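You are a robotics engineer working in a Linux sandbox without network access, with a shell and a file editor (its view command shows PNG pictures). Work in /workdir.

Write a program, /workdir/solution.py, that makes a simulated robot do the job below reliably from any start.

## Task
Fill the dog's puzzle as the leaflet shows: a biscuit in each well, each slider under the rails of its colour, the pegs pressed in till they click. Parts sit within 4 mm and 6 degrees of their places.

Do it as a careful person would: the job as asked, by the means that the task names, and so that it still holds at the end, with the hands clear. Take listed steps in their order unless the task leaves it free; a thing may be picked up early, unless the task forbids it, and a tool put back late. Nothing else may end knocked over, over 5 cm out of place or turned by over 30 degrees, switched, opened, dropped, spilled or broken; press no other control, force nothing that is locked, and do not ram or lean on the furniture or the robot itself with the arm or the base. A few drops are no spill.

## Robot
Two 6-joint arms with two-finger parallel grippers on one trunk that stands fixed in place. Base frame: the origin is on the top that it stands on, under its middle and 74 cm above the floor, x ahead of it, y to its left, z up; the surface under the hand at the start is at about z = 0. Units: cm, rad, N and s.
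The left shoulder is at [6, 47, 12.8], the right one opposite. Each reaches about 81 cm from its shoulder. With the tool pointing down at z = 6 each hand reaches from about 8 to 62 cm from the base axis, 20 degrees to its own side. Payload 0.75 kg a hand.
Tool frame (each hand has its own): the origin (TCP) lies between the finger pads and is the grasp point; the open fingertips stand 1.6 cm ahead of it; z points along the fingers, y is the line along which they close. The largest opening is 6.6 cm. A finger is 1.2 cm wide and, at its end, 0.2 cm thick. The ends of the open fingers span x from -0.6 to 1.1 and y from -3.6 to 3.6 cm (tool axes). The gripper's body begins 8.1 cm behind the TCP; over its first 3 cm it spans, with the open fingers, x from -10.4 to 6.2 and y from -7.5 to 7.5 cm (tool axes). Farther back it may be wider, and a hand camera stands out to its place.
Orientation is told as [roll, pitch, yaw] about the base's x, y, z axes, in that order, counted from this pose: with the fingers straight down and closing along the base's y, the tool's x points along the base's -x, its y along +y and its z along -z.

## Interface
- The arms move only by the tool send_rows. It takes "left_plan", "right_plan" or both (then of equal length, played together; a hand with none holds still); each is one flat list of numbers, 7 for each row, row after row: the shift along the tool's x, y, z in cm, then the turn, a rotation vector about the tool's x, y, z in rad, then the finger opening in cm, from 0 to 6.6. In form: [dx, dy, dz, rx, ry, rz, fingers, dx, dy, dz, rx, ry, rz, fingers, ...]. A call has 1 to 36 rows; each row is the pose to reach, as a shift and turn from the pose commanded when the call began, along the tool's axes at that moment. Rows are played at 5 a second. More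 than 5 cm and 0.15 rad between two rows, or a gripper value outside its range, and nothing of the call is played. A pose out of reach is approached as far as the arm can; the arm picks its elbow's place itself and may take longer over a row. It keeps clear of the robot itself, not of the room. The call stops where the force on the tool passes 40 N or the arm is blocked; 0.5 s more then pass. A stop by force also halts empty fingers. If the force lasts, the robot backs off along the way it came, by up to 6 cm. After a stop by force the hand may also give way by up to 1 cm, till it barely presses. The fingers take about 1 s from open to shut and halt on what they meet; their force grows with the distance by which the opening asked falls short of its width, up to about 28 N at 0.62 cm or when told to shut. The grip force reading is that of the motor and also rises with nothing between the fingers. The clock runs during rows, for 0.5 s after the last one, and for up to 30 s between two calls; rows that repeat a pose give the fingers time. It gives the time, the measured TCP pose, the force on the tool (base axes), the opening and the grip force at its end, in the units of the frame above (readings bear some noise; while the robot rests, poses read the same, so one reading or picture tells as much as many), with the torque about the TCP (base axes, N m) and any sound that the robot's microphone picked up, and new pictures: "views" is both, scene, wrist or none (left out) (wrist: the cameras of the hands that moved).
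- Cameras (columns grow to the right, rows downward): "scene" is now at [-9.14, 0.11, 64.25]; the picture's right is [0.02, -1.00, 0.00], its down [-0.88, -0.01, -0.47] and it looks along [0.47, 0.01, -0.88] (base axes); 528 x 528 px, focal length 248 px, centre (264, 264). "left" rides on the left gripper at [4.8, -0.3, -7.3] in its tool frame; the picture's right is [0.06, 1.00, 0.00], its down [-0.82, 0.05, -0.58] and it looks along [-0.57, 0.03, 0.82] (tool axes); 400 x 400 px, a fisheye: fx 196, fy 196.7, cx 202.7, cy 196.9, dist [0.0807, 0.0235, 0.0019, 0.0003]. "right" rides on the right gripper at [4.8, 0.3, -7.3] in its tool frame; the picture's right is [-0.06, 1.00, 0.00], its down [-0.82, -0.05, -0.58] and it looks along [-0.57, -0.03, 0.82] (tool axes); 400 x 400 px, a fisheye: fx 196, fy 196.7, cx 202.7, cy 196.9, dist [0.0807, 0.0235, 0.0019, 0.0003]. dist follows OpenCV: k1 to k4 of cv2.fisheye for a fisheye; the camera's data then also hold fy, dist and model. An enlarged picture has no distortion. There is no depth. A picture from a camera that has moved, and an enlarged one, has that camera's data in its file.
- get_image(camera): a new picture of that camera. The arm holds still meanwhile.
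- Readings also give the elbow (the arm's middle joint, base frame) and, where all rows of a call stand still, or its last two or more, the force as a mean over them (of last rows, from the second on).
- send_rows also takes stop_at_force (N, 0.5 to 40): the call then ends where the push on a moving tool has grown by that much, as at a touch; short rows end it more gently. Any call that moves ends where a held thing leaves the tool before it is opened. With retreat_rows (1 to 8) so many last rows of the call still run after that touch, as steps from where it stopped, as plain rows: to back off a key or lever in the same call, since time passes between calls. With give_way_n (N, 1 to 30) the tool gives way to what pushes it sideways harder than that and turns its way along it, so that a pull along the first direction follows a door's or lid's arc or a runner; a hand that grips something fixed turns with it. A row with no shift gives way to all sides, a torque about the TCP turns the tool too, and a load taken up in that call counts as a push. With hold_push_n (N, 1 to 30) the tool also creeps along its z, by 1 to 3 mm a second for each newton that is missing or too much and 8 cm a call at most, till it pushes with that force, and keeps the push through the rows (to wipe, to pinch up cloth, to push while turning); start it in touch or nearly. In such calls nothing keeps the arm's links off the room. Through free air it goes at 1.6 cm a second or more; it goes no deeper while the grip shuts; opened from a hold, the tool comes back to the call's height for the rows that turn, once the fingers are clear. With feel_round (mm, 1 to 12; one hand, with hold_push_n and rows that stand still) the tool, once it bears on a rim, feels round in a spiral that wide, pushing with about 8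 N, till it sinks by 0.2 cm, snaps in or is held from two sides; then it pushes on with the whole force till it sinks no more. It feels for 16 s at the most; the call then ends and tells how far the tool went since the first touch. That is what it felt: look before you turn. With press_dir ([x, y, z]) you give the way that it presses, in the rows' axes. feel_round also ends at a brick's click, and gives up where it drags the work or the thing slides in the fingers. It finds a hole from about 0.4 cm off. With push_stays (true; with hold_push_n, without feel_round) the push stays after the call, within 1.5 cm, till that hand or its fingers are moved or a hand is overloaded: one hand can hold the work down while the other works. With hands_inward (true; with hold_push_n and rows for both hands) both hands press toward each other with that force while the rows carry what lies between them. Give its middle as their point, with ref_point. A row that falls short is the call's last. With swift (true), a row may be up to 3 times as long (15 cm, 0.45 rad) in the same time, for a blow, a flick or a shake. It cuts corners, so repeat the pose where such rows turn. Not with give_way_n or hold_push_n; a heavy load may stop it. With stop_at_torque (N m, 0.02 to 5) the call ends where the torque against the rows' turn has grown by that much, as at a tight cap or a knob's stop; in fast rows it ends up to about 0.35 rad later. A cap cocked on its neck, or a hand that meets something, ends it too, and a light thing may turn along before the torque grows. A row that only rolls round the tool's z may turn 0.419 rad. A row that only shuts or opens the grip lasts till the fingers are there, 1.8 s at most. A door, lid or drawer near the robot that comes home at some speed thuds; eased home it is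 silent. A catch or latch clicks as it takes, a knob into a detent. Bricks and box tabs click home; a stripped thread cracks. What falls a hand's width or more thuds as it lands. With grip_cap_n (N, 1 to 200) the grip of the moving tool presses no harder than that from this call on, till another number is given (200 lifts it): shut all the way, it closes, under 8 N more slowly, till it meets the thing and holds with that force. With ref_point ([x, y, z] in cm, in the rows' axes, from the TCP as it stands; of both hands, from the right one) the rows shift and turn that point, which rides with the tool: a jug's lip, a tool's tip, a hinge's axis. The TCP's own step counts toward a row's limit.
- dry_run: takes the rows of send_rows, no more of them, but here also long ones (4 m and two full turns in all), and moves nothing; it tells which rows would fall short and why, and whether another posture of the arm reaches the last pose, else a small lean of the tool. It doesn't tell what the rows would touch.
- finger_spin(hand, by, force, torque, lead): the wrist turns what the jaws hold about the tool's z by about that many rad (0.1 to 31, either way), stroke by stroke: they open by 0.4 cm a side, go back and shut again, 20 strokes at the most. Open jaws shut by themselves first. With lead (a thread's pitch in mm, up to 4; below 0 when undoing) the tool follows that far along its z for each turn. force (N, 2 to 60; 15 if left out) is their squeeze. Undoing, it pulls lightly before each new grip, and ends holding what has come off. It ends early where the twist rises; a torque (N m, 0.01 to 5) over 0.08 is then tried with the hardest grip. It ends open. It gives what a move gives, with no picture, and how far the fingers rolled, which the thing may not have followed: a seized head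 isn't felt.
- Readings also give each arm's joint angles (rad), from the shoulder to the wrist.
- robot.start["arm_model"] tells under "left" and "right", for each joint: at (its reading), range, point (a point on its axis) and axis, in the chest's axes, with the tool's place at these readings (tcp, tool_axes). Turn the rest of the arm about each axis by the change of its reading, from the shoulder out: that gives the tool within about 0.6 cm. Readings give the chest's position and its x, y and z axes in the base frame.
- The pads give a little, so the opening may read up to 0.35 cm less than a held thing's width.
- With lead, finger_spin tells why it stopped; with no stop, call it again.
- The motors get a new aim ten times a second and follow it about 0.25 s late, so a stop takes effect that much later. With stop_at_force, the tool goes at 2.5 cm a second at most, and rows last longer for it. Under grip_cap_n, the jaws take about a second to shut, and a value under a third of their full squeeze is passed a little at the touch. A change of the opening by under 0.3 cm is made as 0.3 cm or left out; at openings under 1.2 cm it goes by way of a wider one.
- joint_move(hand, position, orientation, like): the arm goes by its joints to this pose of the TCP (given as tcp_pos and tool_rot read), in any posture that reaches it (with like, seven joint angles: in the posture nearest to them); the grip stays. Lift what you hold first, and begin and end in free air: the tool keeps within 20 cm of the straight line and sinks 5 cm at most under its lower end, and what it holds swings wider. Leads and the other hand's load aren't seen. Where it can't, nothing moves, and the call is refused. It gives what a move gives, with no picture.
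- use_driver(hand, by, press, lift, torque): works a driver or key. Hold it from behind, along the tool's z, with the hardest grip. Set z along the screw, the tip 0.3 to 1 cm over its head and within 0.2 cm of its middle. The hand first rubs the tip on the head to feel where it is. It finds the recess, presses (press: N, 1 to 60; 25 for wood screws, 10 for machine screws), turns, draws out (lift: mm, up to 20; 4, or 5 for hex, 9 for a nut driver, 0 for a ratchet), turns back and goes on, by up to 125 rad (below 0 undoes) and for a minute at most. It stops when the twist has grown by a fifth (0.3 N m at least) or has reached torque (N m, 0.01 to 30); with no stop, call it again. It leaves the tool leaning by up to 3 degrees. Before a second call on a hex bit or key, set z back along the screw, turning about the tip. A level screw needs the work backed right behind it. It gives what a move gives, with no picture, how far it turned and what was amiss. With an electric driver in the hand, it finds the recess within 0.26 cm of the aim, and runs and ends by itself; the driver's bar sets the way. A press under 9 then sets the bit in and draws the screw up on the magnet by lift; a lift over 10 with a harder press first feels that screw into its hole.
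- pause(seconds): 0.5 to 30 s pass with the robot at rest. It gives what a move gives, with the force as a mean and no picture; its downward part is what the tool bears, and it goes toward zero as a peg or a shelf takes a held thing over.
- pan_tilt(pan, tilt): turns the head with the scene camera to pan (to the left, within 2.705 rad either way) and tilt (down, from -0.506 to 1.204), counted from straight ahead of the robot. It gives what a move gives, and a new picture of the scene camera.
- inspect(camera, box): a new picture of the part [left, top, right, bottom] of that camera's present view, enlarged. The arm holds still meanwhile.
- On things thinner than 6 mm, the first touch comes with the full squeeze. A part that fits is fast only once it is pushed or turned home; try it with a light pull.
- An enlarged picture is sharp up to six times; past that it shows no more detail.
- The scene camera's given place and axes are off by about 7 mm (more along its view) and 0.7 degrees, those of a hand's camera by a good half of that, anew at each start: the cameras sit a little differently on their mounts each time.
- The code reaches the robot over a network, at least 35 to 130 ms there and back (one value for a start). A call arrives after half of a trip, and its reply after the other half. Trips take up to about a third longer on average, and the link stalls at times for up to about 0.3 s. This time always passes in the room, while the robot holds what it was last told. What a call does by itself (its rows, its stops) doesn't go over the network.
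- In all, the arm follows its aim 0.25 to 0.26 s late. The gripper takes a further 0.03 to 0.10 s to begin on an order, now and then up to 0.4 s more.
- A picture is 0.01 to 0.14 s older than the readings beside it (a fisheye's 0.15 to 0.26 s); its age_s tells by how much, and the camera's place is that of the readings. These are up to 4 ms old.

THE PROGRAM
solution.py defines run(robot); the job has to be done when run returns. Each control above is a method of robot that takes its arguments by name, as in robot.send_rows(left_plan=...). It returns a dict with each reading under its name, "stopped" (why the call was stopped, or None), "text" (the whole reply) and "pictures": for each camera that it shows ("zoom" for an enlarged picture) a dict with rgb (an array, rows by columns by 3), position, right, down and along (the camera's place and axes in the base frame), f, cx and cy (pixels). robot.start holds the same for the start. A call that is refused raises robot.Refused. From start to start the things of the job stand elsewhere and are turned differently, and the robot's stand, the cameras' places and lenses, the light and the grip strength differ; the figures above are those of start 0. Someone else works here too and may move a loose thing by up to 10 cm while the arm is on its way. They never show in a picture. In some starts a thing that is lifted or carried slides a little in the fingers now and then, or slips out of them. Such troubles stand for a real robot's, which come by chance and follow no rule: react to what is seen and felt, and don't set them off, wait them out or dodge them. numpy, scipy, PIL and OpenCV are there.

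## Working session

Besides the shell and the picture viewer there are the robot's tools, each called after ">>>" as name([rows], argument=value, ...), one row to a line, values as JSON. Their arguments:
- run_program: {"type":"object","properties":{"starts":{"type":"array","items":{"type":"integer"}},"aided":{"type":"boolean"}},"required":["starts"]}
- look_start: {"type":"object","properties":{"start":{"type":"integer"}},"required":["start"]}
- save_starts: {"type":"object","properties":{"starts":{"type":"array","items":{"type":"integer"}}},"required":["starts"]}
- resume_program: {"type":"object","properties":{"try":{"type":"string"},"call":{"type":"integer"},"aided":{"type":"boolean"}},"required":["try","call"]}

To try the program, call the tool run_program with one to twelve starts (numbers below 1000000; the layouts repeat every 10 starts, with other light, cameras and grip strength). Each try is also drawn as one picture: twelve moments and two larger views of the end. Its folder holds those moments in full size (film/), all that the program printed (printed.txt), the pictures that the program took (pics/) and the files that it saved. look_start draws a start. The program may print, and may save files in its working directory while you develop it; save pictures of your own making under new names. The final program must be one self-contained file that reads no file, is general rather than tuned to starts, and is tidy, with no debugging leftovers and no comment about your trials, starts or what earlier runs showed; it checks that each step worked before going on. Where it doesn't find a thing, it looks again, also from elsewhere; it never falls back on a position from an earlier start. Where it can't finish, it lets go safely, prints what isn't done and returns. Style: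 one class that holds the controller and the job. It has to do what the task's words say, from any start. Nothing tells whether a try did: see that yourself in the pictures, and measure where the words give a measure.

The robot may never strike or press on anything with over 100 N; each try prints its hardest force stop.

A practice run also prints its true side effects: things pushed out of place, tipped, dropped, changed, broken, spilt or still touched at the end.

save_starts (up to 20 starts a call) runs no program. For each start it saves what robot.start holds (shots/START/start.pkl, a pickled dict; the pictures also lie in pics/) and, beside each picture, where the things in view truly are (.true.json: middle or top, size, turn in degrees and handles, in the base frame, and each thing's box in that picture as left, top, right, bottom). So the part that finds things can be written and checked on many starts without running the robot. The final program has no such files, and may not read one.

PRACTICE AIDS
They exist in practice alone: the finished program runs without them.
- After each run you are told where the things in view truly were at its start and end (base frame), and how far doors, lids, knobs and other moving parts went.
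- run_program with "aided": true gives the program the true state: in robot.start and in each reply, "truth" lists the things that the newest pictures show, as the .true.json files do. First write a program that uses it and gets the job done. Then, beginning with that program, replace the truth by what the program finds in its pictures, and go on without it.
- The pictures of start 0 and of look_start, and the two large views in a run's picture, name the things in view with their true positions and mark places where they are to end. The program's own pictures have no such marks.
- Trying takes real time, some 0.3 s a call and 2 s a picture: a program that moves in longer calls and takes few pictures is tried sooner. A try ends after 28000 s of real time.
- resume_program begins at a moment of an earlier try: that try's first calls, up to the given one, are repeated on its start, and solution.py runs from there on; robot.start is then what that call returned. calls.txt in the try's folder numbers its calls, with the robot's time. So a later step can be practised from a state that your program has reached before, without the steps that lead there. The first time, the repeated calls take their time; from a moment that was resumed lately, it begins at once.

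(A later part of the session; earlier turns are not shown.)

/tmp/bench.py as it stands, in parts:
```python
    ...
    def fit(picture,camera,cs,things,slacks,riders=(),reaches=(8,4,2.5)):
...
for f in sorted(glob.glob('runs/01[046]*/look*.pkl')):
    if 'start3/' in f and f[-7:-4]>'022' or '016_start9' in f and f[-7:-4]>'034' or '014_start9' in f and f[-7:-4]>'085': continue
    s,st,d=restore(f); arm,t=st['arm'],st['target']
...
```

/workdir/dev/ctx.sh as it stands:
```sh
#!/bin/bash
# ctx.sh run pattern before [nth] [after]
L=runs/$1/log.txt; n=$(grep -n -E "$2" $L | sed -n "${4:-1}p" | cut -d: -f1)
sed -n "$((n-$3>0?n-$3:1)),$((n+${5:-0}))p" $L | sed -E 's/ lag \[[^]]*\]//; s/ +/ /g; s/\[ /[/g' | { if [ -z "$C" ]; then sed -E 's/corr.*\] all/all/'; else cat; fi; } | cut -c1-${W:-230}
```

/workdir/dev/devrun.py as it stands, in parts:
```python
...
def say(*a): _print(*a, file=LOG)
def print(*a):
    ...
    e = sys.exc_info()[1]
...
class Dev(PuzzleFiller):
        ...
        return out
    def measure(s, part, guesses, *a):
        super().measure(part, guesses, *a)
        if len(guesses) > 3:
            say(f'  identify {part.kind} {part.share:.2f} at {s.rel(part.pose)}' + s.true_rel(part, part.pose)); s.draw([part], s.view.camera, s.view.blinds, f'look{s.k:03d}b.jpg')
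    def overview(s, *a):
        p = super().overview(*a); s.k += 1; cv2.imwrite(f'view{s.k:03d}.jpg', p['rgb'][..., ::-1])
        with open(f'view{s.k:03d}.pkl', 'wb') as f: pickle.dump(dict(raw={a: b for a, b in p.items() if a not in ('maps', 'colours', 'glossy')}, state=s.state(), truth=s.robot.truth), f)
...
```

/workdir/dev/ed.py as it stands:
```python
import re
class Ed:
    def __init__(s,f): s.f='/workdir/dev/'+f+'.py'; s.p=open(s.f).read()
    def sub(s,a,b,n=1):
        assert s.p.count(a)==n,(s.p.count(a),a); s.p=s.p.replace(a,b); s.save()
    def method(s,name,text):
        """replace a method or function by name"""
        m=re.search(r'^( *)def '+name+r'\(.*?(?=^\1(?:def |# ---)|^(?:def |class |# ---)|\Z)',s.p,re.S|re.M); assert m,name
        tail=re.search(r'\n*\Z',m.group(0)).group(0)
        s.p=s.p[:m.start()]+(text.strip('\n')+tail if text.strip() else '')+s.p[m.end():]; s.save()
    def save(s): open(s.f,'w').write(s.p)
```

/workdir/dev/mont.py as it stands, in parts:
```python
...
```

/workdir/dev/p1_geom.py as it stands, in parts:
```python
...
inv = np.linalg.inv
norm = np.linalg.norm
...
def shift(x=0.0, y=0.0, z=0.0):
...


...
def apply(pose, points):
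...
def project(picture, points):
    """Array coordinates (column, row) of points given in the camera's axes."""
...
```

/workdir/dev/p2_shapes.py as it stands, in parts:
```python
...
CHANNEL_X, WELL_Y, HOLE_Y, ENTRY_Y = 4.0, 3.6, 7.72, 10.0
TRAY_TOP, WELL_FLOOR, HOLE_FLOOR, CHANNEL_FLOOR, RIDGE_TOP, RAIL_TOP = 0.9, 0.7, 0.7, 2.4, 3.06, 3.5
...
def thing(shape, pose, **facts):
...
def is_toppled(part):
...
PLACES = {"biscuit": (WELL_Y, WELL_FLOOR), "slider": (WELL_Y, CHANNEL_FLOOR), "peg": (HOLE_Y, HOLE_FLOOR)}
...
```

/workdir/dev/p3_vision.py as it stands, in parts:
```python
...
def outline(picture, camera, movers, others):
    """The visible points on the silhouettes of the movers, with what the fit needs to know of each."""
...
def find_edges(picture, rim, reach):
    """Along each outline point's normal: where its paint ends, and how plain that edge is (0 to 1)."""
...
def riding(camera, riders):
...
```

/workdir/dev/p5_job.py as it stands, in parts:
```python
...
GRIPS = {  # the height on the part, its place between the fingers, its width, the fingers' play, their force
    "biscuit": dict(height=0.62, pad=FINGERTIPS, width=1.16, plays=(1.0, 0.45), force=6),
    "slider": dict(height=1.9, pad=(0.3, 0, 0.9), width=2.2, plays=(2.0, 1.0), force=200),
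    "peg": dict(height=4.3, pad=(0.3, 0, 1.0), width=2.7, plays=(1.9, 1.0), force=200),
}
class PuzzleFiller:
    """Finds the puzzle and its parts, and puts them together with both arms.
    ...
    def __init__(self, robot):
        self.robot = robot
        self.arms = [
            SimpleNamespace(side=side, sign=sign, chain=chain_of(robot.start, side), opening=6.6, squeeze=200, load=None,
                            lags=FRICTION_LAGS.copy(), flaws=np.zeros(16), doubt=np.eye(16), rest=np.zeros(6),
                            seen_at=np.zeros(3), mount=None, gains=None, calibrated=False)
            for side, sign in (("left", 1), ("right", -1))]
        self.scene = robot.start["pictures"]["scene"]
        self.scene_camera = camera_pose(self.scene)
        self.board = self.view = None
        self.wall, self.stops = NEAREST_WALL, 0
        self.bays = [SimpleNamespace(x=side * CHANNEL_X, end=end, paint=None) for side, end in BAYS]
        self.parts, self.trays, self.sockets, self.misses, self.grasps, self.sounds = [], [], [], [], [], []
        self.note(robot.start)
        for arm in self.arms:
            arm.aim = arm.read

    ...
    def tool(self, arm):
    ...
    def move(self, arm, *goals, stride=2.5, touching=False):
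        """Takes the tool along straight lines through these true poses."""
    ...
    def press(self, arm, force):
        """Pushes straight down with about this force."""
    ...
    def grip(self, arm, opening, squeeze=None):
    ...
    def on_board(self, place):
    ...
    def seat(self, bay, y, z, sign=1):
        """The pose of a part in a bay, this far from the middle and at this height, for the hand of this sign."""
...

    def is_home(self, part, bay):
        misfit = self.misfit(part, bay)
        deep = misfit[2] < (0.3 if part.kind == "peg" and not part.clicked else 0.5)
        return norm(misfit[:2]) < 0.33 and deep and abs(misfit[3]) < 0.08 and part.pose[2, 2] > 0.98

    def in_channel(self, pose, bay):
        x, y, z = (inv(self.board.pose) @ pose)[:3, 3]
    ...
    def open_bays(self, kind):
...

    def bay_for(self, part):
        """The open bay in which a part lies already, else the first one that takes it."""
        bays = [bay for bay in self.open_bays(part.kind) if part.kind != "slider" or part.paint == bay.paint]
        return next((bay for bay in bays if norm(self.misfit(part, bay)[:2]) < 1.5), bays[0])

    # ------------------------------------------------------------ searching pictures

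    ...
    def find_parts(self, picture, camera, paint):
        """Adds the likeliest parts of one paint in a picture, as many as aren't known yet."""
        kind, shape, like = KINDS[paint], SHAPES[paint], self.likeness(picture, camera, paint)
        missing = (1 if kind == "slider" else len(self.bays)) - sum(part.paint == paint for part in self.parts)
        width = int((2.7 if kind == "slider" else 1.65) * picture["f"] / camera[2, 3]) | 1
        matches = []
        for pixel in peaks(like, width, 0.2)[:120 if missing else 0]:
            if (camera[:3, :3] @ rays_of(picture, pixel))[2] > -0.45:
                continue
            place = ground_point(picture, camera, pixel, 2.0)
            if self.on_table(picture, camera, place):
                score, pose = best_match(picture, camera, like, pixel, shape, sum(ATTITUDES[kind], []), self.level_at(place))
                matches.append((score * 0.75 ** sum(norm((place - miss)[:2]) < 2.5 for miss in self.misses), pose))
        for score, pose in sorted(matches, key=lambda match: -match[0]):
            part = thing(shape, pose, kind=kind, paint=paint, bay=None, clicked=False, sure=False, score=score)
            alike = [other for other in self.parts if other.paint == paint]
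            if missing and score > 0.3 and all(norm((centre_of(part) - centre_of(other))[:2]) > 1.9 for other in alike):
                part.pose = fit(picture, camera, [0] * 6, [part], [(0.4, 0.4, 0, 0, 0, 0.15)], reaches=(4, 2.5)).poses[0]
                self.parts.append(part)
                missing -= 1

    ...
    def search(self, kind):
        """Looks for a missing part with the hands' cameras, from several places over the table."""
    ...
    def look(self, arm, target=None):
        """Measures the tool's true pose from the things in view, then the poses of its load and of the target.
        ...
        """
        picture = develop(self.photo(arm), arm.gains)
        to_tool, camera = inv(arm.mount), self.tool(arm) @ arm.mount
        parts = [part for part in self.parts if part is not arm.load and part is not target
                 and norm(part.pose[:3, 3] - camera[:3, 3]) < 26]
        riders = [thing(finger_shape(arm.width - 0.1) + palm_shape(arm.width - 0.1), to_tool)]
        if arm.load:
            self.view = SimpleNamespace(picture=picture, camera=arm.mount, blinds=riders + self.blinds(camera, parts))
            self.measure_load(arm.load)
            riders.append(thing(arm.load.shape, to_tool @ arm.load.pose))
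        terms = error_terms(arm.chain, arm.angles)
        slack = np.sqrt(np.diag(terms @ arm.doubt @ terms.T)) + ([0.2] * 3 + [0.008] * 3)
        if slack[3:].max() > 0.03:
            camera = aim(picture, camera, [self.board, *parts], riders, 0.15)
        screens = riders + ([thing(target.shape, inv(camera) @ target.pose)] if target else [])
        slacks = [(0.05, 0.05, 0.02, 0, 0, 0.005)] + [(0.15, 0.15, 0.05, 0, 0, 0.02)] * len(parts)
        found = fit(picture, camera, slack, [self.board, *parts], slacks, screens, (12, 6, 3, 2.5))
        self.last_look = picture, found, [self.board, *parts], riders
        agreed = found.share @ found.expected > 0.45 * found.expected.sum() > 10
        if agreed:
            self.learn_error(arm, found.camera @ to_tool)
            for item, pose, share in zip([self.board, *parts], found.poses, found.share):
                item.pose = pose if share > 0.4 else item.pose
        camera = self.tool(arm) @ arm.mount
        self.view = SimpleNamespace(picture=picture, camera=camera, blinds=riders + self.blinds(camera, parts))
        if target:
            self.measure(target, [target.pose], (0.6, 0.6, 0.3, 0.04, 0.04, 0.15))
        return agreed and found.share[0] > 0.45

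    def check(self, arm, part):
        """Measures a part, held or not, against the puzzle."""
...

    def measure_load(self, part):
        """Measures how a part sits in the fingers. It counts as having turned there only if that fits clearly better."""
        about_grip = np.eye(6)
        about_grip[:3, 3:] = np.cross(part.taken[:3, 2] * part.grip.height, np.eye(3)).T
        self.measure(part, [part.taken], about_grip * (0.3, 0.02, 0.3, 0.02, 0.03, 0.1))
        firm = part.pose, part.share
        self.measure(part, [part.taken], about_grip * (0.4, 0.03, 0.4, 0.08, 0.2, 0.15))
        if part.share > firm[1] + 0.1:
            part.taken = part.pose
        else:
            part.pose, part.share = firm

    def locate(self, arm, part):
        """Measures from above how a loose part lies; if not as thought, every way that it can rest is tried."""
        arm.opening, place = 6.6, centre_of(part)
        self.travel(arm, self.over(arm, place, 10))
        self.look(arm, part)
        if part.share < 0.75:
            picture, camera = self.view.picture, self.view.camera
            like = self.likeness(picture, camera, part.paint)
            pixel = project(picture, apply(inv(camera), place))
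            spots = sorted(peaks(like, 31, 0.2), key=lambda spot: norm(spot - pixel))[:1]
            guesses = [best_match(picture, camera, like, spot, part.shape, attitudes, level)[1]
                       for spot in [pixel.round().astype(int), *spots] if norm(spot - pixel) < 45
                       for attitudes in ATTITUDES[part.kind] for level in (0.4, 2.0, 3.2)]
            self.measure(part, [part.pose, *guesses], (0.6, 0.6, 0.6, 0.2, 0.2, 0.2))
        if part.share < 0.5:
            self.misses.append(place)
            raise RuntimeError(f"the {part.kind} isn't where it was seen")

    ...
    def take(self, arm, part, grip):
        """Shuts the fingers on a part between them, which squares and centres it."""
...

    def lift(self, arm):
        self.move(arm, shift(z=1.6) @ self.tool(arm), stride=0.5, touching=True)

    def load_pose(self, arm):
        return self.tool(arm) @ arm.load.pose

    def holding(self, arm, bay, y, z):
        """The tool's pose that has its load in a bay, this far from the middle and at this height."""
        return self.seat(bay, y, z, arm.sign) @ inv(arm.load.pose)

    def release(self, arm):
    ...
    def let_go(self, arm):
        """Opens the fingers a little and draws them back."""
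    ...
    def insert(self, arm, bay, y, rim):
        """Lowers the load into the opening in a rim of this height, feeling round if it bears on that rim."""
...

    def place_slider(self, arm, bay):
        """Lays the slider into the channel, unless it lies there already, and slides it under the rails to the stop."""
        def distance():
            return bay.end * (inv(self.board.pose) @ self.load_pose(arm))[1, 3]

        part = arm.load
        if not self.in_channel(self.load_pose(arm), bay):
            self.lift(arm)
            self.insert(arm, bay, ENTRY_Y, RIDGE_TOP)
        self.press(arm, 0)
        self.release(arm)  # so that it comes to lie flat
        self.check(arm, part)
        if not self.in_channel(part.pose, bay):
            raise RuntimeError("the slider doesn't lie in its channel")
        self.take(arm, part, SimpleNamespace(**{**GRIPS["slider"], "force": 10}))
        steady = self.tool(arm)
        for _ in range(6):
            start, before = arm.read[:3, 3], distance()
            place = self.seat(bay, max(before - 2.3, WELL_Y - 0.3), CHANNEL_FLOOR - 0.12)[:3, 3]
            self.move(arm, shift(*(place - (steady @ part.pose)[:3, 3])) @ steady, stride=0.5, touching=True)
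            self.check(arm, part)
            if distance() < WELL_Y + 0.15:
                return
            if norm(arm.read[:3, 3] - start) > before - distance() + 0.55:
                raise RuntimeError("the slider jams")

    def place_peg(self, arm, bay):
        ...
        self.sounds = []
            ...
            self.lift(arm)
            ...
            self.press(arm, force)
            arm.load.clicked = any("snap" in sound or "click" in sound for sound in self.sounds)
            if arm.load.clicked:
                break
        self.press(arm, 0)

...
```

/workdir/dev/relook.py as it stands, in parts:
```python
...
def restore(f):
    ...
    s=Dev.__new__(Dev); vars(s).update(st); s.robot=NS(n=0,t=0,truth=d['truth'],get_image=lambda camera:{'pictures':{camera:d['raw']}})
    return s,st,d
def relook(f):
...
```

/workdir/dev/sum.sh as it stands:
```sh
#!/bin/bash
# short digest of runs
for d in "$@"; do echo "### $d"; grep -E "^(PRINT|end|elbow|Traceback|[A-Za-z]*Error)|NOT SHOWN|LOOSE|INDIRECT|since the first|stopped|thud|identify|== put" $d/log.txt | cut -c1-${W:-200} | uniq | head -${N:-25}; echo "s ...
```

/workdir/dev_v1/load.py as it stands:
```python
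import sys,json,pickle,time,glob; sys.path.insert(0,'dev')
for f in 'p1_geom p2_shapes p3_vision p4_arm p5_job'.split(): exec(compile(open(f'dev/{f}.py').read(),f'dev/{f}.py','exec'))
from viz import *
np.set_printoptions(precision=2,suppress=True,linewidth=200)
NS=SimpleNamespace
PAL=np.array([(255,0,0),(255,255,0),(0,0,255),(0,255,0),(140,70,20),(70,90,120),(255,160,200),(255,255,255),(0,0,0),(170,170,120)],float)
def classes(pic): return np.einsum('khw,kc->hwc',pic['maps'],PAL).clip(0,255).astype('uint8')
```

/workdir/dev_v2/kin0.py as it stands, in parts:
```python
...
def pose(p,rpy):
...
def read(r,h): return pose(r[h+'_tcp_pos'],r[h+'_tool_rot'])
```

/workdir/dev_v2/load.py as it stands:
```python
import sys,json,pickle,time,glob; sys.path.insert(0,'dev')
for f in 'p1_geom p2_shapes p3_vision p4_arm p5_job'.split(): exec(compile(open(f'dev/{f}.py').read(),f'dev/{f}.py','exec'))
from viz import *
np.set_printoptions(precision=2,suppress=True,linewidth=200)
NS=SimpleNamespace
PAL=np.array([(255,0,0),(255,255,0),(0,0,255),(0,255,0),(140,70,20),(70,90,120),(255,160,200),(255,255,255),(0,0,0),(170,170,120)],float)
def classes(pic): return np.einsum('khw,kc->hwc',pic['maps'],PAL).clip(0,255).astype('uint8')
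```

```bash
cd /workdir; W=200 dev/ctx.sh 018_start9 "sit right" 20 1 32
```

```text
 move #177 l to [4. -9.71 9.94] off [-0.01 0.32 -0.9 ] [1. 0.5 0.1] F [-3. 7. 0.] load [3.94 -9.63 6.3 ] w 2.06
look 47 #178 left all 0.80/228 brd 0.84 | load 0.75 w=2.06 hand [1.26 -0.01 2.45] 34.0 at [4.04 -9.73 6.41] yaw 0.4 lean [0.8 0.2] | est-true [-0.02 -0.09 0.01] z [6.4, 9.5] tyaw 0 tilt 0
 move #179 l to [4.01 -9.68 6.4 ] off [0.02 0.25 -0.31] [0.4 0.1 -0. ] F [1. -2. 2.] load [3.99 -9.74 3.35] w 2.06
 settle 6 left [-0.12 0.19 -0.23] [0.3 0.2 -0.1]
look 48 #186 left all 0.66/243 brd 0.68 | load 0.69 w=2.06 hand [1.3 0. 2.37] 34.5 at [4.11 -10.1 3.94] yaw -0.4 lean [-0.7 -0.2] | est-true [-0.03 0.03 0.04] z [3.9, 7.0] tyaw -1 tilt 1
 settle 4 left [-0.04 -0.03 0.07] [0. 0.4 -0.1]
 move #191 l T to [4. -9.73 5.2 ] off [-0.05 0.04 -0.09] [-0.2 0. 0.3] F [2. -1. 6.] load [3.95 -9.97 2.42] w 2.06
 press 0 -> [3.93 -10.03 2.41] yaw 0.3 lean [-0. 0.4] F [-1.4 4.1 4.4] w 2.06
 grip [3.2] -> 3.25 0.1
look 49 #194 left all 0.69/245 brd 0.72 | slider 0.72 at [3.95 -10.23 2.34] yaw -0.6 lean [0.8 -0.1] | est-true [-0.04 -0.19 -0.06] z [2.4, 5.4] tyaw 0 tilt 0
 grip [0. 10.] -> 2.12 6.9
 move #196 l T to [4. -7.4 5.07] off [-0.07 0.03 0.15] [-0.1 -0.2 0.1] F [4. -8. -2.] load [3.94 -7.91 2.43] w 2.12
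look 50 #197 left all 0.59/307 brd 0.60 | load 0.60 w=2.12 hand [0.91 -0.04 2.85] 35.7 at [3.91 -8.24 2.36] yaw 2.9 lean [1.3 -0.7] | est-true [0. -0.61 -0.14] z [2.4, 5.6] tyaw 0 tilt 1
 move #198 l T to [4.04 -5.05 5.14] off [-0.05 -0. 0.04] [-0.1 -0.2 0.2] F [3. -8. -2.] load [3.97 -5.95 2.32] w 2.12
look 51 #199 left all 0.57/296 brd 0.56 | load 0.78 w=2.12 hand [1. 0.01 2.76] 35.4 at [4.03 -5.86 2.43] yaw 0.1 lean [-1.1 0.2] | est-true [0.02 -0.52 -0.07] z [2.4, 5.5] tyaw 0 tilt 1
 move #200 l T to [3.99 -2.8 5.12] off [-0.16 -0.13 0.17] [-0.6 -0.4 0.2] F [2. -10. -3.] load [3.88 -3.73 2.46] w 2.12
look 52 #201 left all 0.58/294 brd 0.56 | load 0.54 w=2.12 hand [1.62 0. 2.92] 35.1 at [3.96 -3.7 1.9 ] yaw 0.5 lean [-0.1 0. ] | est-true [0. -0.17 -0.6 ] z [2.4, 5.5] tyaw 0 tilt 0
 grip [3.2] -> 3.22 0.0
 move #203 l to [3.97 -0.75 8.94] off [0.04 0.09 0.27] [-0.4 -0.5 -0.1] F [3. -6. -1.]
look 53 #204 left all 0.82/323 brd 0.82 | slider 0.68 at [3.92 -4.09 2.11] yaw 0.7 lean [-0.1 -0.5] | est-true [-0.04 -0.57 -0.29] z [2.4, 5.4] tyaw 0 tilt 0
PRINT Trouble: the slider doesn't sit right
 move #205 l to [3.69 45.41 24.45] off [-0.08 -0.03 0.14] [-0.2 -0.2 0. ] F [3. -1. 3.]
 command #206 moved [-0.02 0.05 -0.08] in 0.8s F [0. 0. 2.]
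survey 54 #209 board [23.33 -5.14] -3.8 wall 56.0 seated 6 s1 0.51 [3.8 -3.6 2.4] | s3 0.85 [4.3 31.7 0.9] | p 0.76 [6.6 -22.9 0.9] | p 0.74 [7.2 -30.9 0.9] | p 0.72 [13.1 -22.5 0.9] | p 0.69 [13.7 -3
 move #210 r to [3.76 -3.64 10. ] off [0.16 0.14 0.12] [-0. 0. 0.1] F [-2. -4. -1.]
look 55 #211 right all 0.90/373 brd 0.90 | slider 0.57 at [3.85 -3.66 2.41] yaw 0.6 lean [0. 0.] | est-true [-0.11 -0.12 0.01] z [2.4, 5.4] tyaw 0 tilt 0
 identify slider 0.74 at [3.15 -3.74 3.01] yaw 0.5 lean [1.2 10.9] | est-true [-0.77 0.07 0.58] z [2.4, 5.4] tyaw 0 tilt 0
== pick slider t=289.0 #212 direct z-axis [0. 0. -1.] y-axis [-1. 0.06 -0. ] open 4.20 room 0.67
 move #213 r to [3.19 -3.08 7.77] off [-0.04 0.11 0.2 ] [0.2 -0.2 0.3] F [0. 1. 1.]
look 56 #214 right all 0.87/330 brd 0.87 | slider 0.71 at [3.17 -3.77 3.12] yaw 1.5 lean [1.9 11.1] | est-true [-0.74 0.06 0.69] z [2.4, 5.4] tyaw 0 tilt 0
 settle 2 left [0.05 0.06 0.14] [-0.2 -0.2 -0.1]
 move #217 r to [3.23 -3.09 5.88] off [-0.07 0.03 0.07] [0.4 -0.2 0. ] F [-1. 0. 2.]
 grip [0. 200.] -> 2.06 32.8
 move #219 r T to [3.66 -3.25 7.51] off [-0.28 -0.33 -1.09] [-1.7 0.7 -0.1] F [-0. 1. -10.] load [3.38 -4.19 3.65] w 2.06
 move #220 r to [4. -10.04 10.04] off [0.06 -0.25 -0.72] [-1.5 0.3 -0.2] F [3. 5. -8.] load [4.07 -10.32 6.49] w 2.09
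look 57 #221 right all 0.08/146 brd 0.08 | load 0.42 w=2.09 hand [0.75 -0.02 3.03] 9.2 at [4.08 -10.53 6.22] yaw 1.1 lean [-0.3 -0.2] | est-true [0.17 -7.16 0.52] z [5.2, 9.3] tyaw 1 tilt 10
PRINT Trouble: the slider or the puzzle isn't where it should be
== put down
 move #222 r to [4.07 -10.28 13.33] off [-0.2 -0.21 -0.56] [-1.2 0.5 0.6] F [-3. -4. -7.] load [3.52 -11.25 9.76] w 2.06
look 58 #223 right all 0.16/228 brd 0.08 | load 0.46 w=2.06 hand [0.8 -0.01 3.02] 11.3 at [3.49 -11.28 9.77] yaw -26.6 lean [5.5 11.2] | est-true [-0.25 -8.26 0.43] z [8.2, 13.4] tyaw -1 tilt 24
 move #233 r to [-14.17 -17.85 5.13] off [-0.1 0.68 1.46] [2.4 0.4 0.1] F [-3. -8. 35.] load [-14.52 -17.12 3.48] w 2.06
look 59 #234 right all 0.07/29 brd 0.07 | load 0.92 w=2.06 hand [0.92 -0.07 3.27] 10.4 at [-14.57 -17.19 3.2 ] yaw -65.8 lean [-0.9 -1.1] | est-true [-18.4 -6.02 0.1 ] z [3.1, 6.1] tyaw -10 tilt 0
 #235 t=311.4 send_rows {'stopped': 'stopped in row 2 (right hand): the force on the tool passed its limit at 40 N (the readings are from after the stop); the commanded pose is now the measured one', 
 #236 t=312.2 joint_move {'stops so far': '1, the hardest at 40 N'}
 command #236 moved [-0.05 0.07 0.02] in 0.8s F [-0. 2. 2.]
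PRINT Trouble: the right arm was held up: stopped in row 2 (right hand): the force on the tool passed its limit at 40 N (the readings are from after the stop); the commanded pose is now the measured o
 #237 t=313.5 send_rows {'stops so far': '1, the hardest at 40 N'}
 grip [3.2] -> 3.16 0.2
 #238 t=315.5 send_rows {'stops so far': '1, the hardest at 40 N'}
 move #238 r to [-14.98 -17.74 10.1 ] off [-0.15 -0.04 0.2 ] [0.5 0.5 0.2] F [-0. 1. -4.]
 #239 t=321.3 send_rows {'stops so far': '1, the hardest at 40 N'}
 move #239 r to [9.87 -34.58 23.96] off [0.06 0.12 0.08] [0.2 -0.3 -0.2] F [1. 0. -2.]
 #240 t=322.1 joint_move {'stops so far': '1, the hardest at 40 N'}
```

```bash
cd /workdir/runs/018_start9; python ../../dev/mont.py /tmp/a.png 3 520 look050.jpg look051.jpg look052.jpg look053.jpg look055.jpg look055b.jpg
```

```text
(no output)
```

View /tmp/a.png

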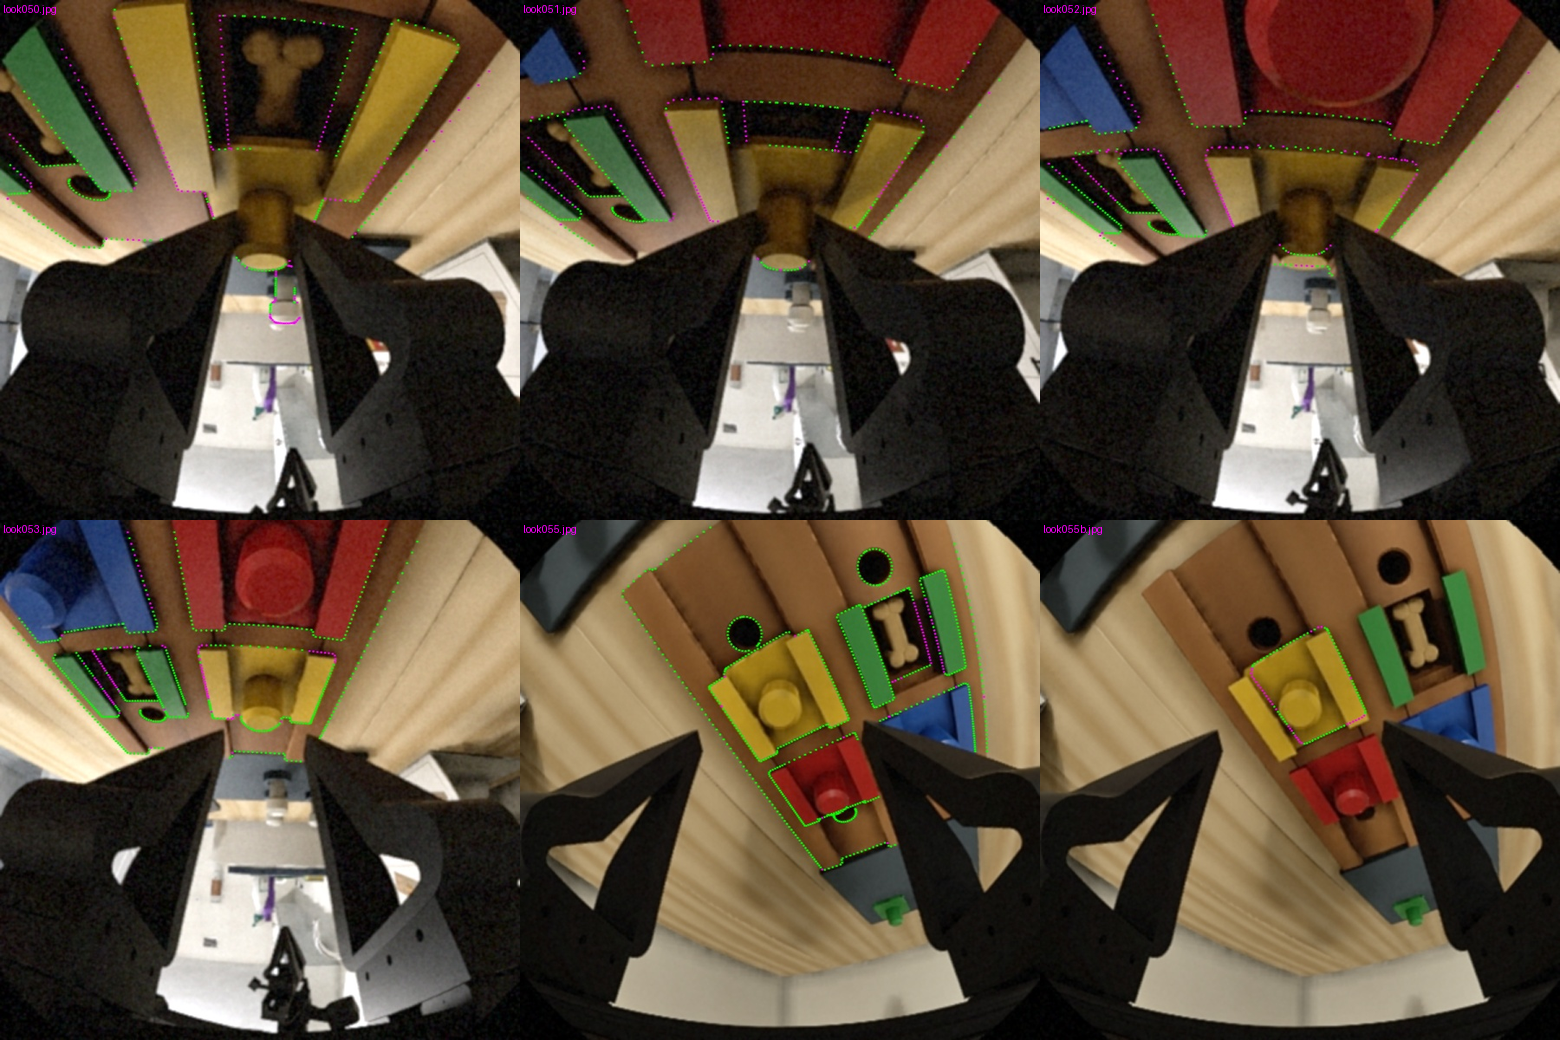

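```bash
cd /workdir; cat > /tmp/s.py <<'E'
import re,glob,numpy as np
np.set_printoptions(precision=2,suppress=True,linewidth=200)
V=lambda s:np.array(s.split(),float)
ys=[];lifts={}
for f in sorted(glob.glob('runs/01[0468]*/log.txt')):
    kind=None;prev=''
    for l in open(f):
        m=re.search(r'\| slider [\d.]+ at \[([^]]*)\].*est-true \[([^]]*)\]',l)
        if m and abs(V(m[1])[1])<4.5 and abs(V(m[1])[0])<5: ys.append(abs((V(m[1])-V(m[2]))[1]))
        m=re.search(r'== pick (\w+)',l)
        if m: kind=m[1]
        m=re.search(r'move #\d+ . T to \[[^]]*\] off \[([^]]*)\].*F \[([^]]*)\]',l)
        if m and prev.startswith('  grip [  0. 200') | prev.startswith('  grip [0. 6'): lifts.setdefault(kind,[]).append((V(m[1])[2],V(m[2])[2]))
        prev=l
print(np.sort(ys))
for k,v in lifts.items(): v=np.array(v); print(k,np.sort(v[:,0]),np.sort(v[:,1]))
E
python /tmp/s.py
cat > /tmp/c.py <<'E'
exec(open('dev/relook.py').read().split("if __name__")[0])
s,st,d=restore('runs/018_start9/look055.pkl'); arm,t=st['arm'],st['target']
PuzzleFiller.look(s,arm,t); v=s.view
t.pose=s.seat(s.bays[2],3.55,2.4)
rim=outline(v.picture,v.camera,[t],riding(v.camera,v.blinds)); e,pl=find_edges(v.picture,rim,2.5)
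im=cv2.resize(d['raw']['rgb'][110:200,130:230],None,fx=8,fy=8,interpolation=cv2.INTER_CUBIC)
for (u,w),q,p in zip(rim.pixel,e,pl):
    cv2.circle(im,(int((u-130+.5)*8),int((w-110+.5)*8)),3,(0,255,0) if p>.25 else (255,0,255),-1)
    cv2.circle(im,(int((q[0]-130+.5)*8),int((q[1]-110+.5)*8)),2,(255,255,255),-1)
cv2.imwrite('/tmp/a.png',im[...,::-1]); print(pl.round(1),rim.weight.round(1))
E
python /tmp/c.py
```

```text
[3.38 3.42 3.46 3.5  3.5  3.51 3.52 3.54 3.54 3.54 3.56 3.58 3.58 3.59 3.59 3.63 3.64 3.65 3.66 3.66 3.66 3.67 3.67 3.68 3.78 3.83 3.99 4.   5.9 ]
biscuit [-0.38 -0.23 -0.19 -0.17 -0.15 -0.15 -0.13 -0.13 -0.11 -0.11 -0.04 -0.02 -0.   -0.    0.    0.01  0.02  0.02  0.03  0.03  0.04  0.04  0.04  0.06  0.07  0.07  0.08  0.12] [-5. -5. -5. -4. -4. -4. -4. -4. -4. -4. -4. -4. -4. -4. -4. -4. -4. -4. -4. -3. -3. -3. -3. -3. -3. -3. -3. -3.]
slider [-1.09 -0.87 -0.31 -0.31 -0.26 -0.25 -0.25 -0.23 -0.22 -0.18 -0.15 -0.12 -0.12 -0.1  -0.08 -0.07 -0.05 -0.03 -0.01  0.01  0.03  0.03  0.08  0.1   0.18] [-10. -10.  -4.  -4.  -4.  -4.  -4.  -4.  -4.  -4.  -4.  -4.  -4.  -4.  -4.  -4.  -4.  -4.  -4.  -4.  -3.  -3.  -3.  -3.  -3.]
peg [-0.11 -0.1  -0.09 -0.09 -0.06 -0.04 -0.02 -0.    0.03  0.08  0.09  0.09  0.11  0.14  0.16  0.26  0.33] [-4. -4. -4. -4. -4. -3. -3. -3. -3. -3. -3. -3. -3. -3. -3. -3. -3.]
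[0.6 0.8 0.8 0.8 0.8 0.8 0.8 0.9 0.9 0.7 0.7 0.8 0.9 0.9 0.8 0.7 0.8 0.7 0.8 0.8 0.6 0.9 0.7 0.7 0.8 0.9 0.9 0.2 0.8 0.8 0.7 0.7 0.5 0.8 0.7 0.8 0.8 0.7 0.7 0.7 0.7 0.8 0.7 0.9 0.7 0.4] [0.6 0.6 0.6 0.6 0.6 0.6 0.5 0.5 0.5 0.5 0.5 0.5 0.5 0.5 0.5 0.5 0.5 0.5 0.5 0.5 0.5 0.5 0.1 0.1 0.1 0.5 0.5 0.5 0.5 0.5 0.5 0.5 0.5 0.5 0.5 0.5 0.5 0.5 0.5 0.5 0.5 0.5 0.5 0.5 0.5 0.5]
```

View /tmp/a.png

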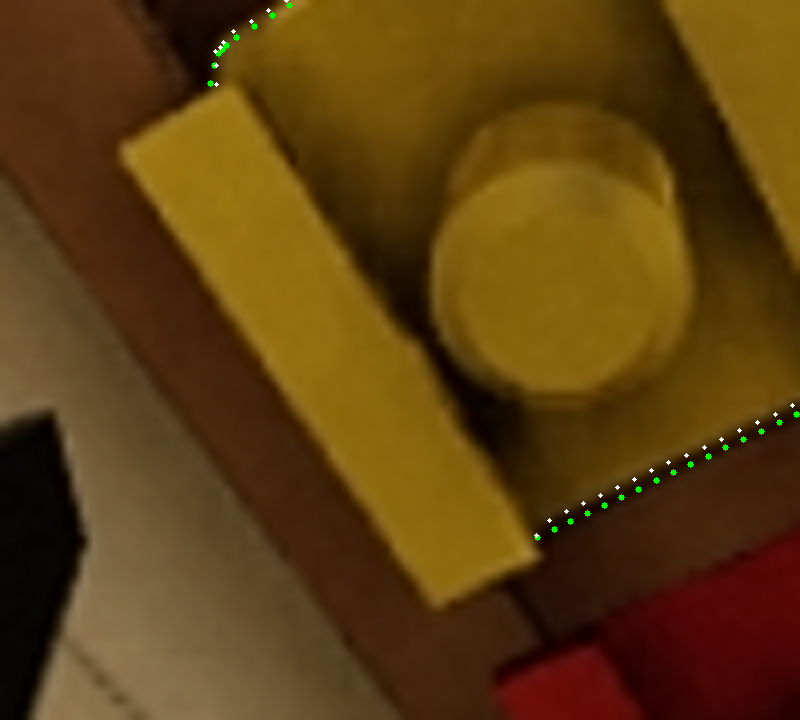

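```bash
cd /workdir; cat > /tmp/c.py <<'E'
exec(open('dev/relook.py').read().split("if __name__")[0])
ims=[]
for f in ('runs/016_start27/look003.pkl','runs/018_start3/look002.pkl'):
    s,st,d=restore(f); arm,t=st['arm'],st['target']
    PuzzleFiller.look(s,arm,t); v=s.view
    P=lambda pts: project(v.picture,apply(inv(v.camera)@s.board.pose,pts))
    c=P([(2,0,3)])[0].astype(int)-(60,45)
    im=cv2.resize((255*(d['raw']['rgb'][c[1]:c[1]+90,c[0]:c[0]+120]/255)**.6*1.2).clip(0,255).astype('uint8'),None,fx=6,fy=6,interpolation=cv2.INTER_CUBIC)
    for y,z,col in ((1.2,3.06,(0,255,255)),(-1.2,3.06,(0,255,255)),(1.2,2.4,(255,0,255)),(-1.2,2.4,(255,0,255)),(.6,3.06,(255,255,255)),(-.6,3.06,(255,255,255))):
        for q in P([(x,y,z) for x in np.arange(-1,6.1,1)]): cv2.circle(im,tuple(((q-c+.5)*6).astype(int).tolist()),2,col,-1)
    ims.append(im)
cv2.imwrite('/tmp/a.png',np.hstack(ims)[...,::-1])
E
python /tmp/c.py
```

```text
(no output)
```

View /tmp/a.png

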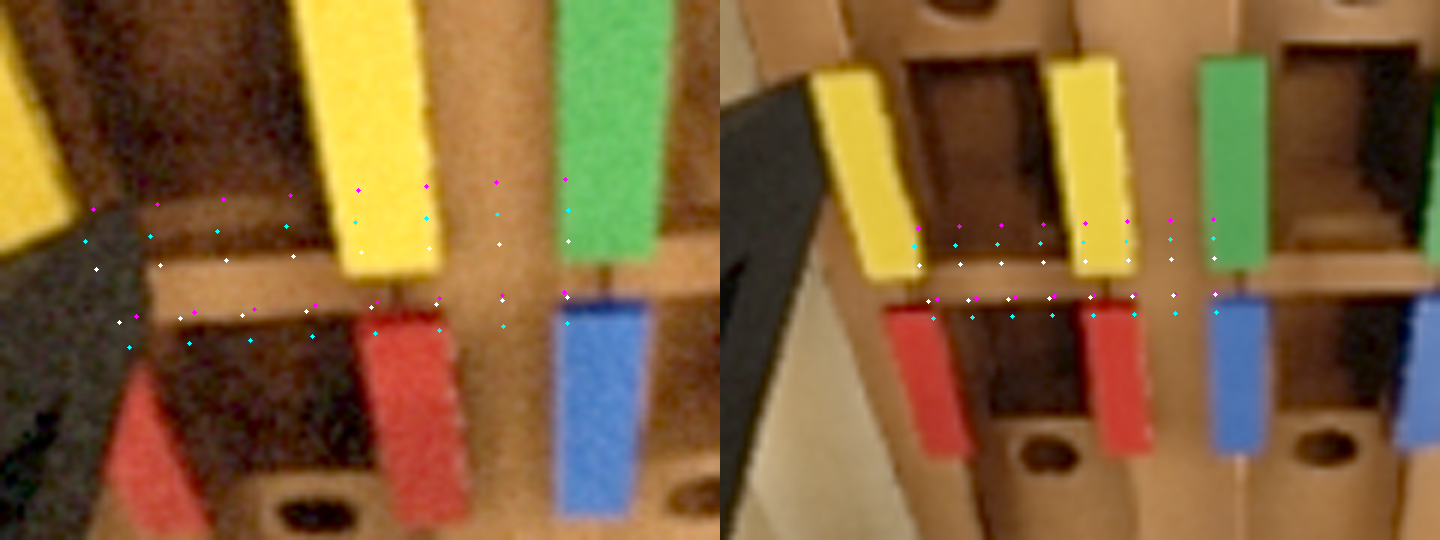

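```bash
cd /workdir; ls start0 start0/pics shots/0 shots/0/pics; python - <<'E'
import json,glob
T=json.load(open(glob.glob(f'/workdir/shots/0/pics/*scene*.true.json')[0]))
T=T if isinstance(T,list) else T.get('things',T)
for t in T:
    if t['name'].startswith(('dog','red')): print(t)
E
cat start0/pics/000_scene.json | head -c 1500; python - <<'E'
import cv2
im=cv2.imread('/workdir/start0/pics/000_scene.png'); print(im.shape)
h=im.shape[0]; s=h/528
cv2.imwrite('/tmp/a.png',cv2.resize(im[int(200*s):int(340*s),int(180*s):int(360*s)],None,fx=5/s,fy=5/s,interpolation=cv2.INTER_CUBIC))
E
```

```text
shots/0:
pics
start.pkl

shots/0/pics:
000_left.json
000_left.png
000_left.true.json
000_right.json
000_right.png
000_right.true.json
000_scene.json
000_scene.png
000_scene.true.json

start0:
pics

start0/pics:
000_left.json
000_left.png
000_right.json
000_right.png
000_scene.json
000_scene.png
{'name': 'dog puzzle board', 'centre': [20.5, -0.9, 1.7], 'size': [27.0, 17.0, 3.5], 'yaw': -84.0, 'tilt': 0, 'foot_top_z': [0.0, 3.5], 'box': [223, 244, 328, 311]}
{'name': 'red slider', 'centre': [20.0, 21.9, 2.4], 'size': [6.0, 4.6, 3.0], 'yaw': -90.0, 'tilt': 0, 'foot_top_z': [0.9, 3.9], 'box': [180, 270, 204, 286]}
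{"position": [-9.14, 0.11, 64.25], "right": [0.0162, -0.9999, 0.0], "down": [-0.8801, -0.0142, -0.4746], "along": [0.4746, 0.0077, -0.8802], "f": 247.5, "cx": 264.0, "cy": 264.0, "age_s": 0.04}(528, 528, 3)
```

View /tmp/a.png

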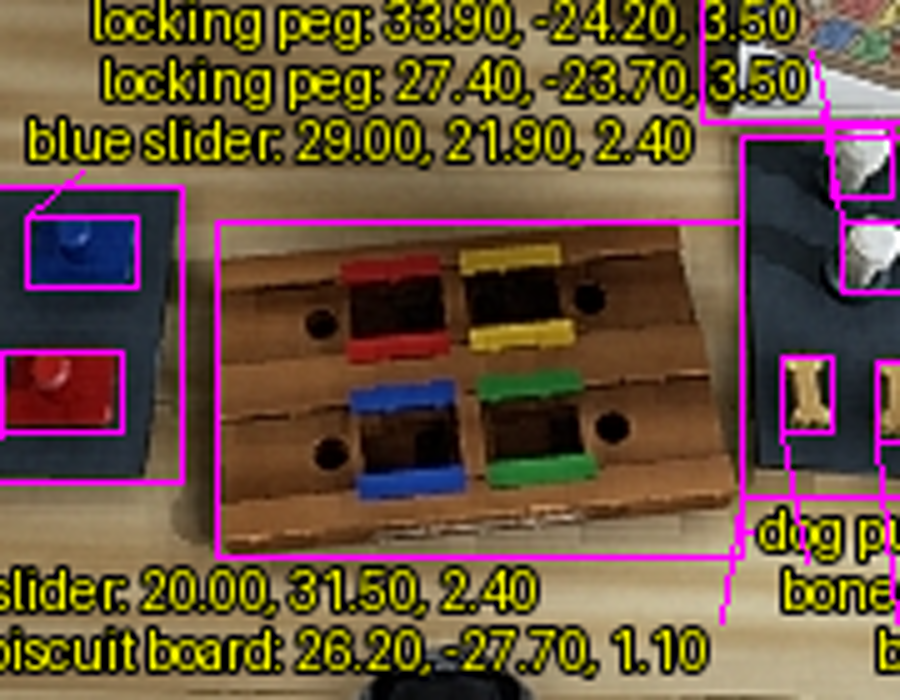

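```bash
cd /workdir; python - <<'E'
import sys; sys.path.insert(0,'/workdir/dev')
from ed import Ed
e=Ed('p5_job')
e.sub("end=end, paint=None)","end=end, paint=None, presses=0, clicked=False)")
e.sub("bay=None, clicked=False, sure=False","bay=None, sure=False")
e.sub('''            self.measure_load(arm.load)
''','''            if arm.load.grip.firm:
                self.measure_load(arm.load)
''')
e.sub("            self.measure(target, [target.pose], (0.6, 0.6, 0.3, 0.04, 0.04, 0.15))\n","            self.measure_target(target)\n")
e.method('measure','''
    def measure(self, part, likely, unlikely=None):
        """Fits a part to the last view, and keeps the fit if it is any good. Tells whether the unlikely case holds.

        A case is a list of guesses and their slack; the unlikely one counts only if it fits clearly better.
        """
        def best_fit(guesses, slack):
            fits = [fit(view.picture, view.camera, [0] * 6, [thing(part.shape, guess)], [slack], view.blinds, (12, 6, 3, 2.5))
                    for guess in guesses]
            return max(fits, key=lambda found: found.expected[0] * (found.share[0] - 0.35))

        view = self.view
        best = first = best_fit(*likely)
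        if unlikely and first.share[0] < 0.85:
            best = max(first, best_fit(*unlikely), key=lambda found: found.share[0] + 0.12 * (found is first))
        part.share = best.share[0]
        if part.share > 0.35:
            part.pose = best.poses[0]
        return best is not first
''')
e.method('measure_load','''
    def measure_load(self, part):
        """Measures how a part sits in the fingers, where it may have slid and turned about the grip."""
        about_grip = np.eye(6)
        about_grip[:3, 3:] = np.cross(part.taken[:3, 2] * part.grip.height, np.eye(3)).T
        if self.measure(part, ([part.taken], about_grip * (0.3, 0.02, 0.3, 0.02, 0.03, 0.1)),
                        ([part.taken], about_grip * (0.4, 0.03, 0.4, 0.08, 0.2, 0.15))):
            part.taken = part.pose

    def measure_target(self, part):
        """Measures a part that lies free. Near its bay, the few ways in which it can lie in that are the likely ones."""
        bay = self.bay_for(part)
        along, across, above, _ = self.misfit(part, bay)
        seat, anyhow = self.seat(bay, *PLACES[part.kind]), ([part.pose], (0.6, 0.6, 0.3, 0.04, 0.04, 0.15))
        if is_toppled(part) or abs(across) > 1.5 or not -1.5 < -along * bay.end < (10 if part.kind == "slider" else 1.5):
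            self.measure(part, anyhow)
        elif part.kind == "slider":
            lane = block_diag(seat[:3, :3], np.eye(3)) * (0.6, 0.06, 0, 0, 0, 0.012)
            self.measure(part, ([seat @ shift(x=along)], lane), anyhow)
        elif part.kind == "peg":
            self.measure(part, ([seat, seat @ shift(z=1)], (0.05, 0.05, 0.6, 0.03, 0.03, 0)), anyhow)
        else:
            self.measure(part, ([seat, seat @ shift(along, across)], (0.4, 0.4, 0, 0, 0, 0.15)), anyhow)
''')
e.sub('''        if part.share < 0.75:
''','''        if part.share < (0.6 if self.in_channel(part.pose, self.bay_for(part)) else 0.75):
''')
e.sub("self.measure(part, [part.pose, *guesses], (0.6, 0.6, 0.6, 0.2, 0.2, 0.2))","self.measure(part, ([part.pose, *guesses], (0.6, 0.6, 0.6, 0.2, 0.2, 0.2)))")
e.method('is_home','''
    def is_home(self, part, bay):
        misfit = self.misfit(part, bay)
        square = abs(misfit[3]) < 0.08 and part.pose[2, 2] > 0.98
        return norm(misfit[:2]) < 0.33 and misfit[2] < 0.5 and square and (bay.clicked or part.kind != "peg")
''')
e.method('bay_for','''
    def bay_for(self, part):
        """The open bay in which a part lies already, else the first one that takes it."""
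        bays = [bay for bay in self.open_bays(part.kind) if part.kind != "slider" or part.paint == bay.paint]
        return next((bay for bay in bays if norm(self.misfit(part, bay)[:2]) < 2), bays[0])
''')
e.method('lift','''
    def lift(self, arm):
        """Lifts the load off its support; if the puzzle comes along, it is set back and let go."""
        start, caught = self.tool(arm), self.on_board(self.load_pose(arm)[:3, 3])
        self.move(arm, shift(z=1.6) @ start, stride=0.5, touching=True)
        if caught and self.tool(arm)[2, 3] < start[2, 3] + 0.95:
            self.move(arm, start, stride=0.5, touching=True)
            self.let_go(arm)
            raise RuntimeError("a part is caught in the puzzle")
''')
e.method('place_slider','''
    def place_slider(self, arm, bay):
        """Lays the slider into the channel, unless it lies there already, and slides it under the rails to the stop."""
        def distance():
            return bay.end * (inv(self.board.pose) @ self.load_pose(arm))[1, 3]

        part = arm.load
        if not self.in_channel(self.load_pose(arm), bay):
            self.lift(arm)
            self.insert(arm, bay, ENTRY_Y, RIDGE_TOP)
        self.press(arm, 0)
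        self.release(arm)  # so that it comes to lie flat
        self.check(arm, part)
        if not self.in_channel(part.pose, bay):
            raise RuntimeError("the slider doesn't lie in its channel")
        self.take(arm, part, SimpleNamespace(**{**GRIPS["slider"], "force": 10, "firm": False}))
        steady = self.tool(arm)
        for y in (8.5, 6.0, WELL_Y - 0.4):
            start, before = arm.read[:3, 3], distance()
            if y < before - 0.5 or y < WELL_Y:
                place = self.seat(bay, y, CHANNEL_FLOOR - 0.12)[:3, 3]
                self.move(arm, shift(*(place - (steady @ part.pose)[:3, 3])) @ steady, stride=0.5, touching=True)
                if y > WELL_Y and not (self.look(arm) and norm(arm.read[:3, 3] - start) < before - distance() + 0.5):
                    raise RuntimeError("the slider jams")
''')
e.sub('''            arm.load.clicked = any("snap" in sound or "click" in sound for sound in self.sounds)
            if arm.load.clicked:
                break
''','''            if bay.clicked or any("snap" in sound or "click" in sound for sound in self.sounds):
                bay.clicked = True
                break
        else:
            bay.presses += 1
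            bay.clicked = bay.presses > 1  # a peg that twice stands the full force is home
''')
e.sub("force=6)","force=6, firm=True)"); e.sub("force=200),","force=200, firm=True),",2)
e=Ed('devrun')
e.sub('''    def measure(s, part, guesses, *a):
        super().measure(part, guesses, *a)
        if len(guesses) > 3:''','''    def measure(s, part, likely, *a):
        out = super().measure(part, likely, *a)
        if out and not hasattr(part, 'grip') or out and all(arm.load is not part for arm in s.arms): say('  UNLIKELY', part.kind)
        if len(likely[0]) > 3:''')
e.sub("f'look{s.k:03d}b.jpg')\n","f'look{s.k:03d}b.jpg')\n        return out\n")
e=Ed('relook')
e.sub("    return s,st,d","    for b in s.bays: b.clicked=getattr(b,'clicked',False); b.presses=0\n    for a in s.arms:\n        if a.load and hasattr(a.load,'grip'): a.load.grip.firm=getattr(a.load.grip,'firm',True)\n    return s,st,d")
E
sed -i 's/LOOSE|/LOOSE|UNLIKELY|/' dev/sum.sh
sed -i "s/01\[046\]/01[0468]/; s/if 'start3\/' in f and/if '018_start9' in f and f[-7:-4]>'056' or '016_start3\/' in f and/" /tmp/bench.py; python /tmp/bench.py A | cut -c1-1200; python dev/relook.py 018_start9 49 53 55 56 | cut -c1-250
```

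```text
look 49 #0 left corr [0.03 0.01 0.01] [-0.1  0.   0. ] all 0.69/245 brd 0.72 | slider 0.63 at [  3.95 -10.43   2.4 ] yaw 0.1 lean [0. 0.] | est-true [-0.06 -0.39  0.  ] z [2.4, 5.4] tyaw 0 tilt 0
look 53 #0 left corr [ 0.07 -0.01 -0.04] [ 0.3  0.6 -0.2] all 0.82/323 brd 0.82 | slider 0.70 at [ 3.98 -3.62  2.4 ] yaw 0.0 lean [0. 0.] | est-true [ 0.03 -0.09  0.  ] z [2.4, 5.4] tyaw 0 tilt 0
look 55 #0 right corr [ 0.08 -0.02  0.06] [0.2 0.3 0.1] all 0.90/373 brd 0.90 | slider 0.94 at [ 4.   -3.61  2.4 ] yaw -0.0 lean [0. 0.] | est-true [ 0.04 -0.08  0.  ] z [2.4, 5.4] tyaw 0 tilt 0
look 56 #0 right corr [-0.04  0.03  0.03] [-0.2 -0.1  0. ] all 0.87/330 brd 0.87 | slider 0.96 at [ 3.99 -3.6   2.4 ] yaw 0.1 lean [0. 0.] | est-true [ 0.03 -0.07  0.  ] z [2.4, 5.4] tyaw 0 tilt 0Traceback (most recent call last):
  File "/tmp/bench.py", line 16, in <module>
    s,st,d=restore(f); arm,t=st['arm'],st['target']
           ~~~~~~~^^^
  File "<string>", line 8, in restore
AttributeError: 'Dev' object has no attribute 'arms'. Did you mean: 'arm'?
```

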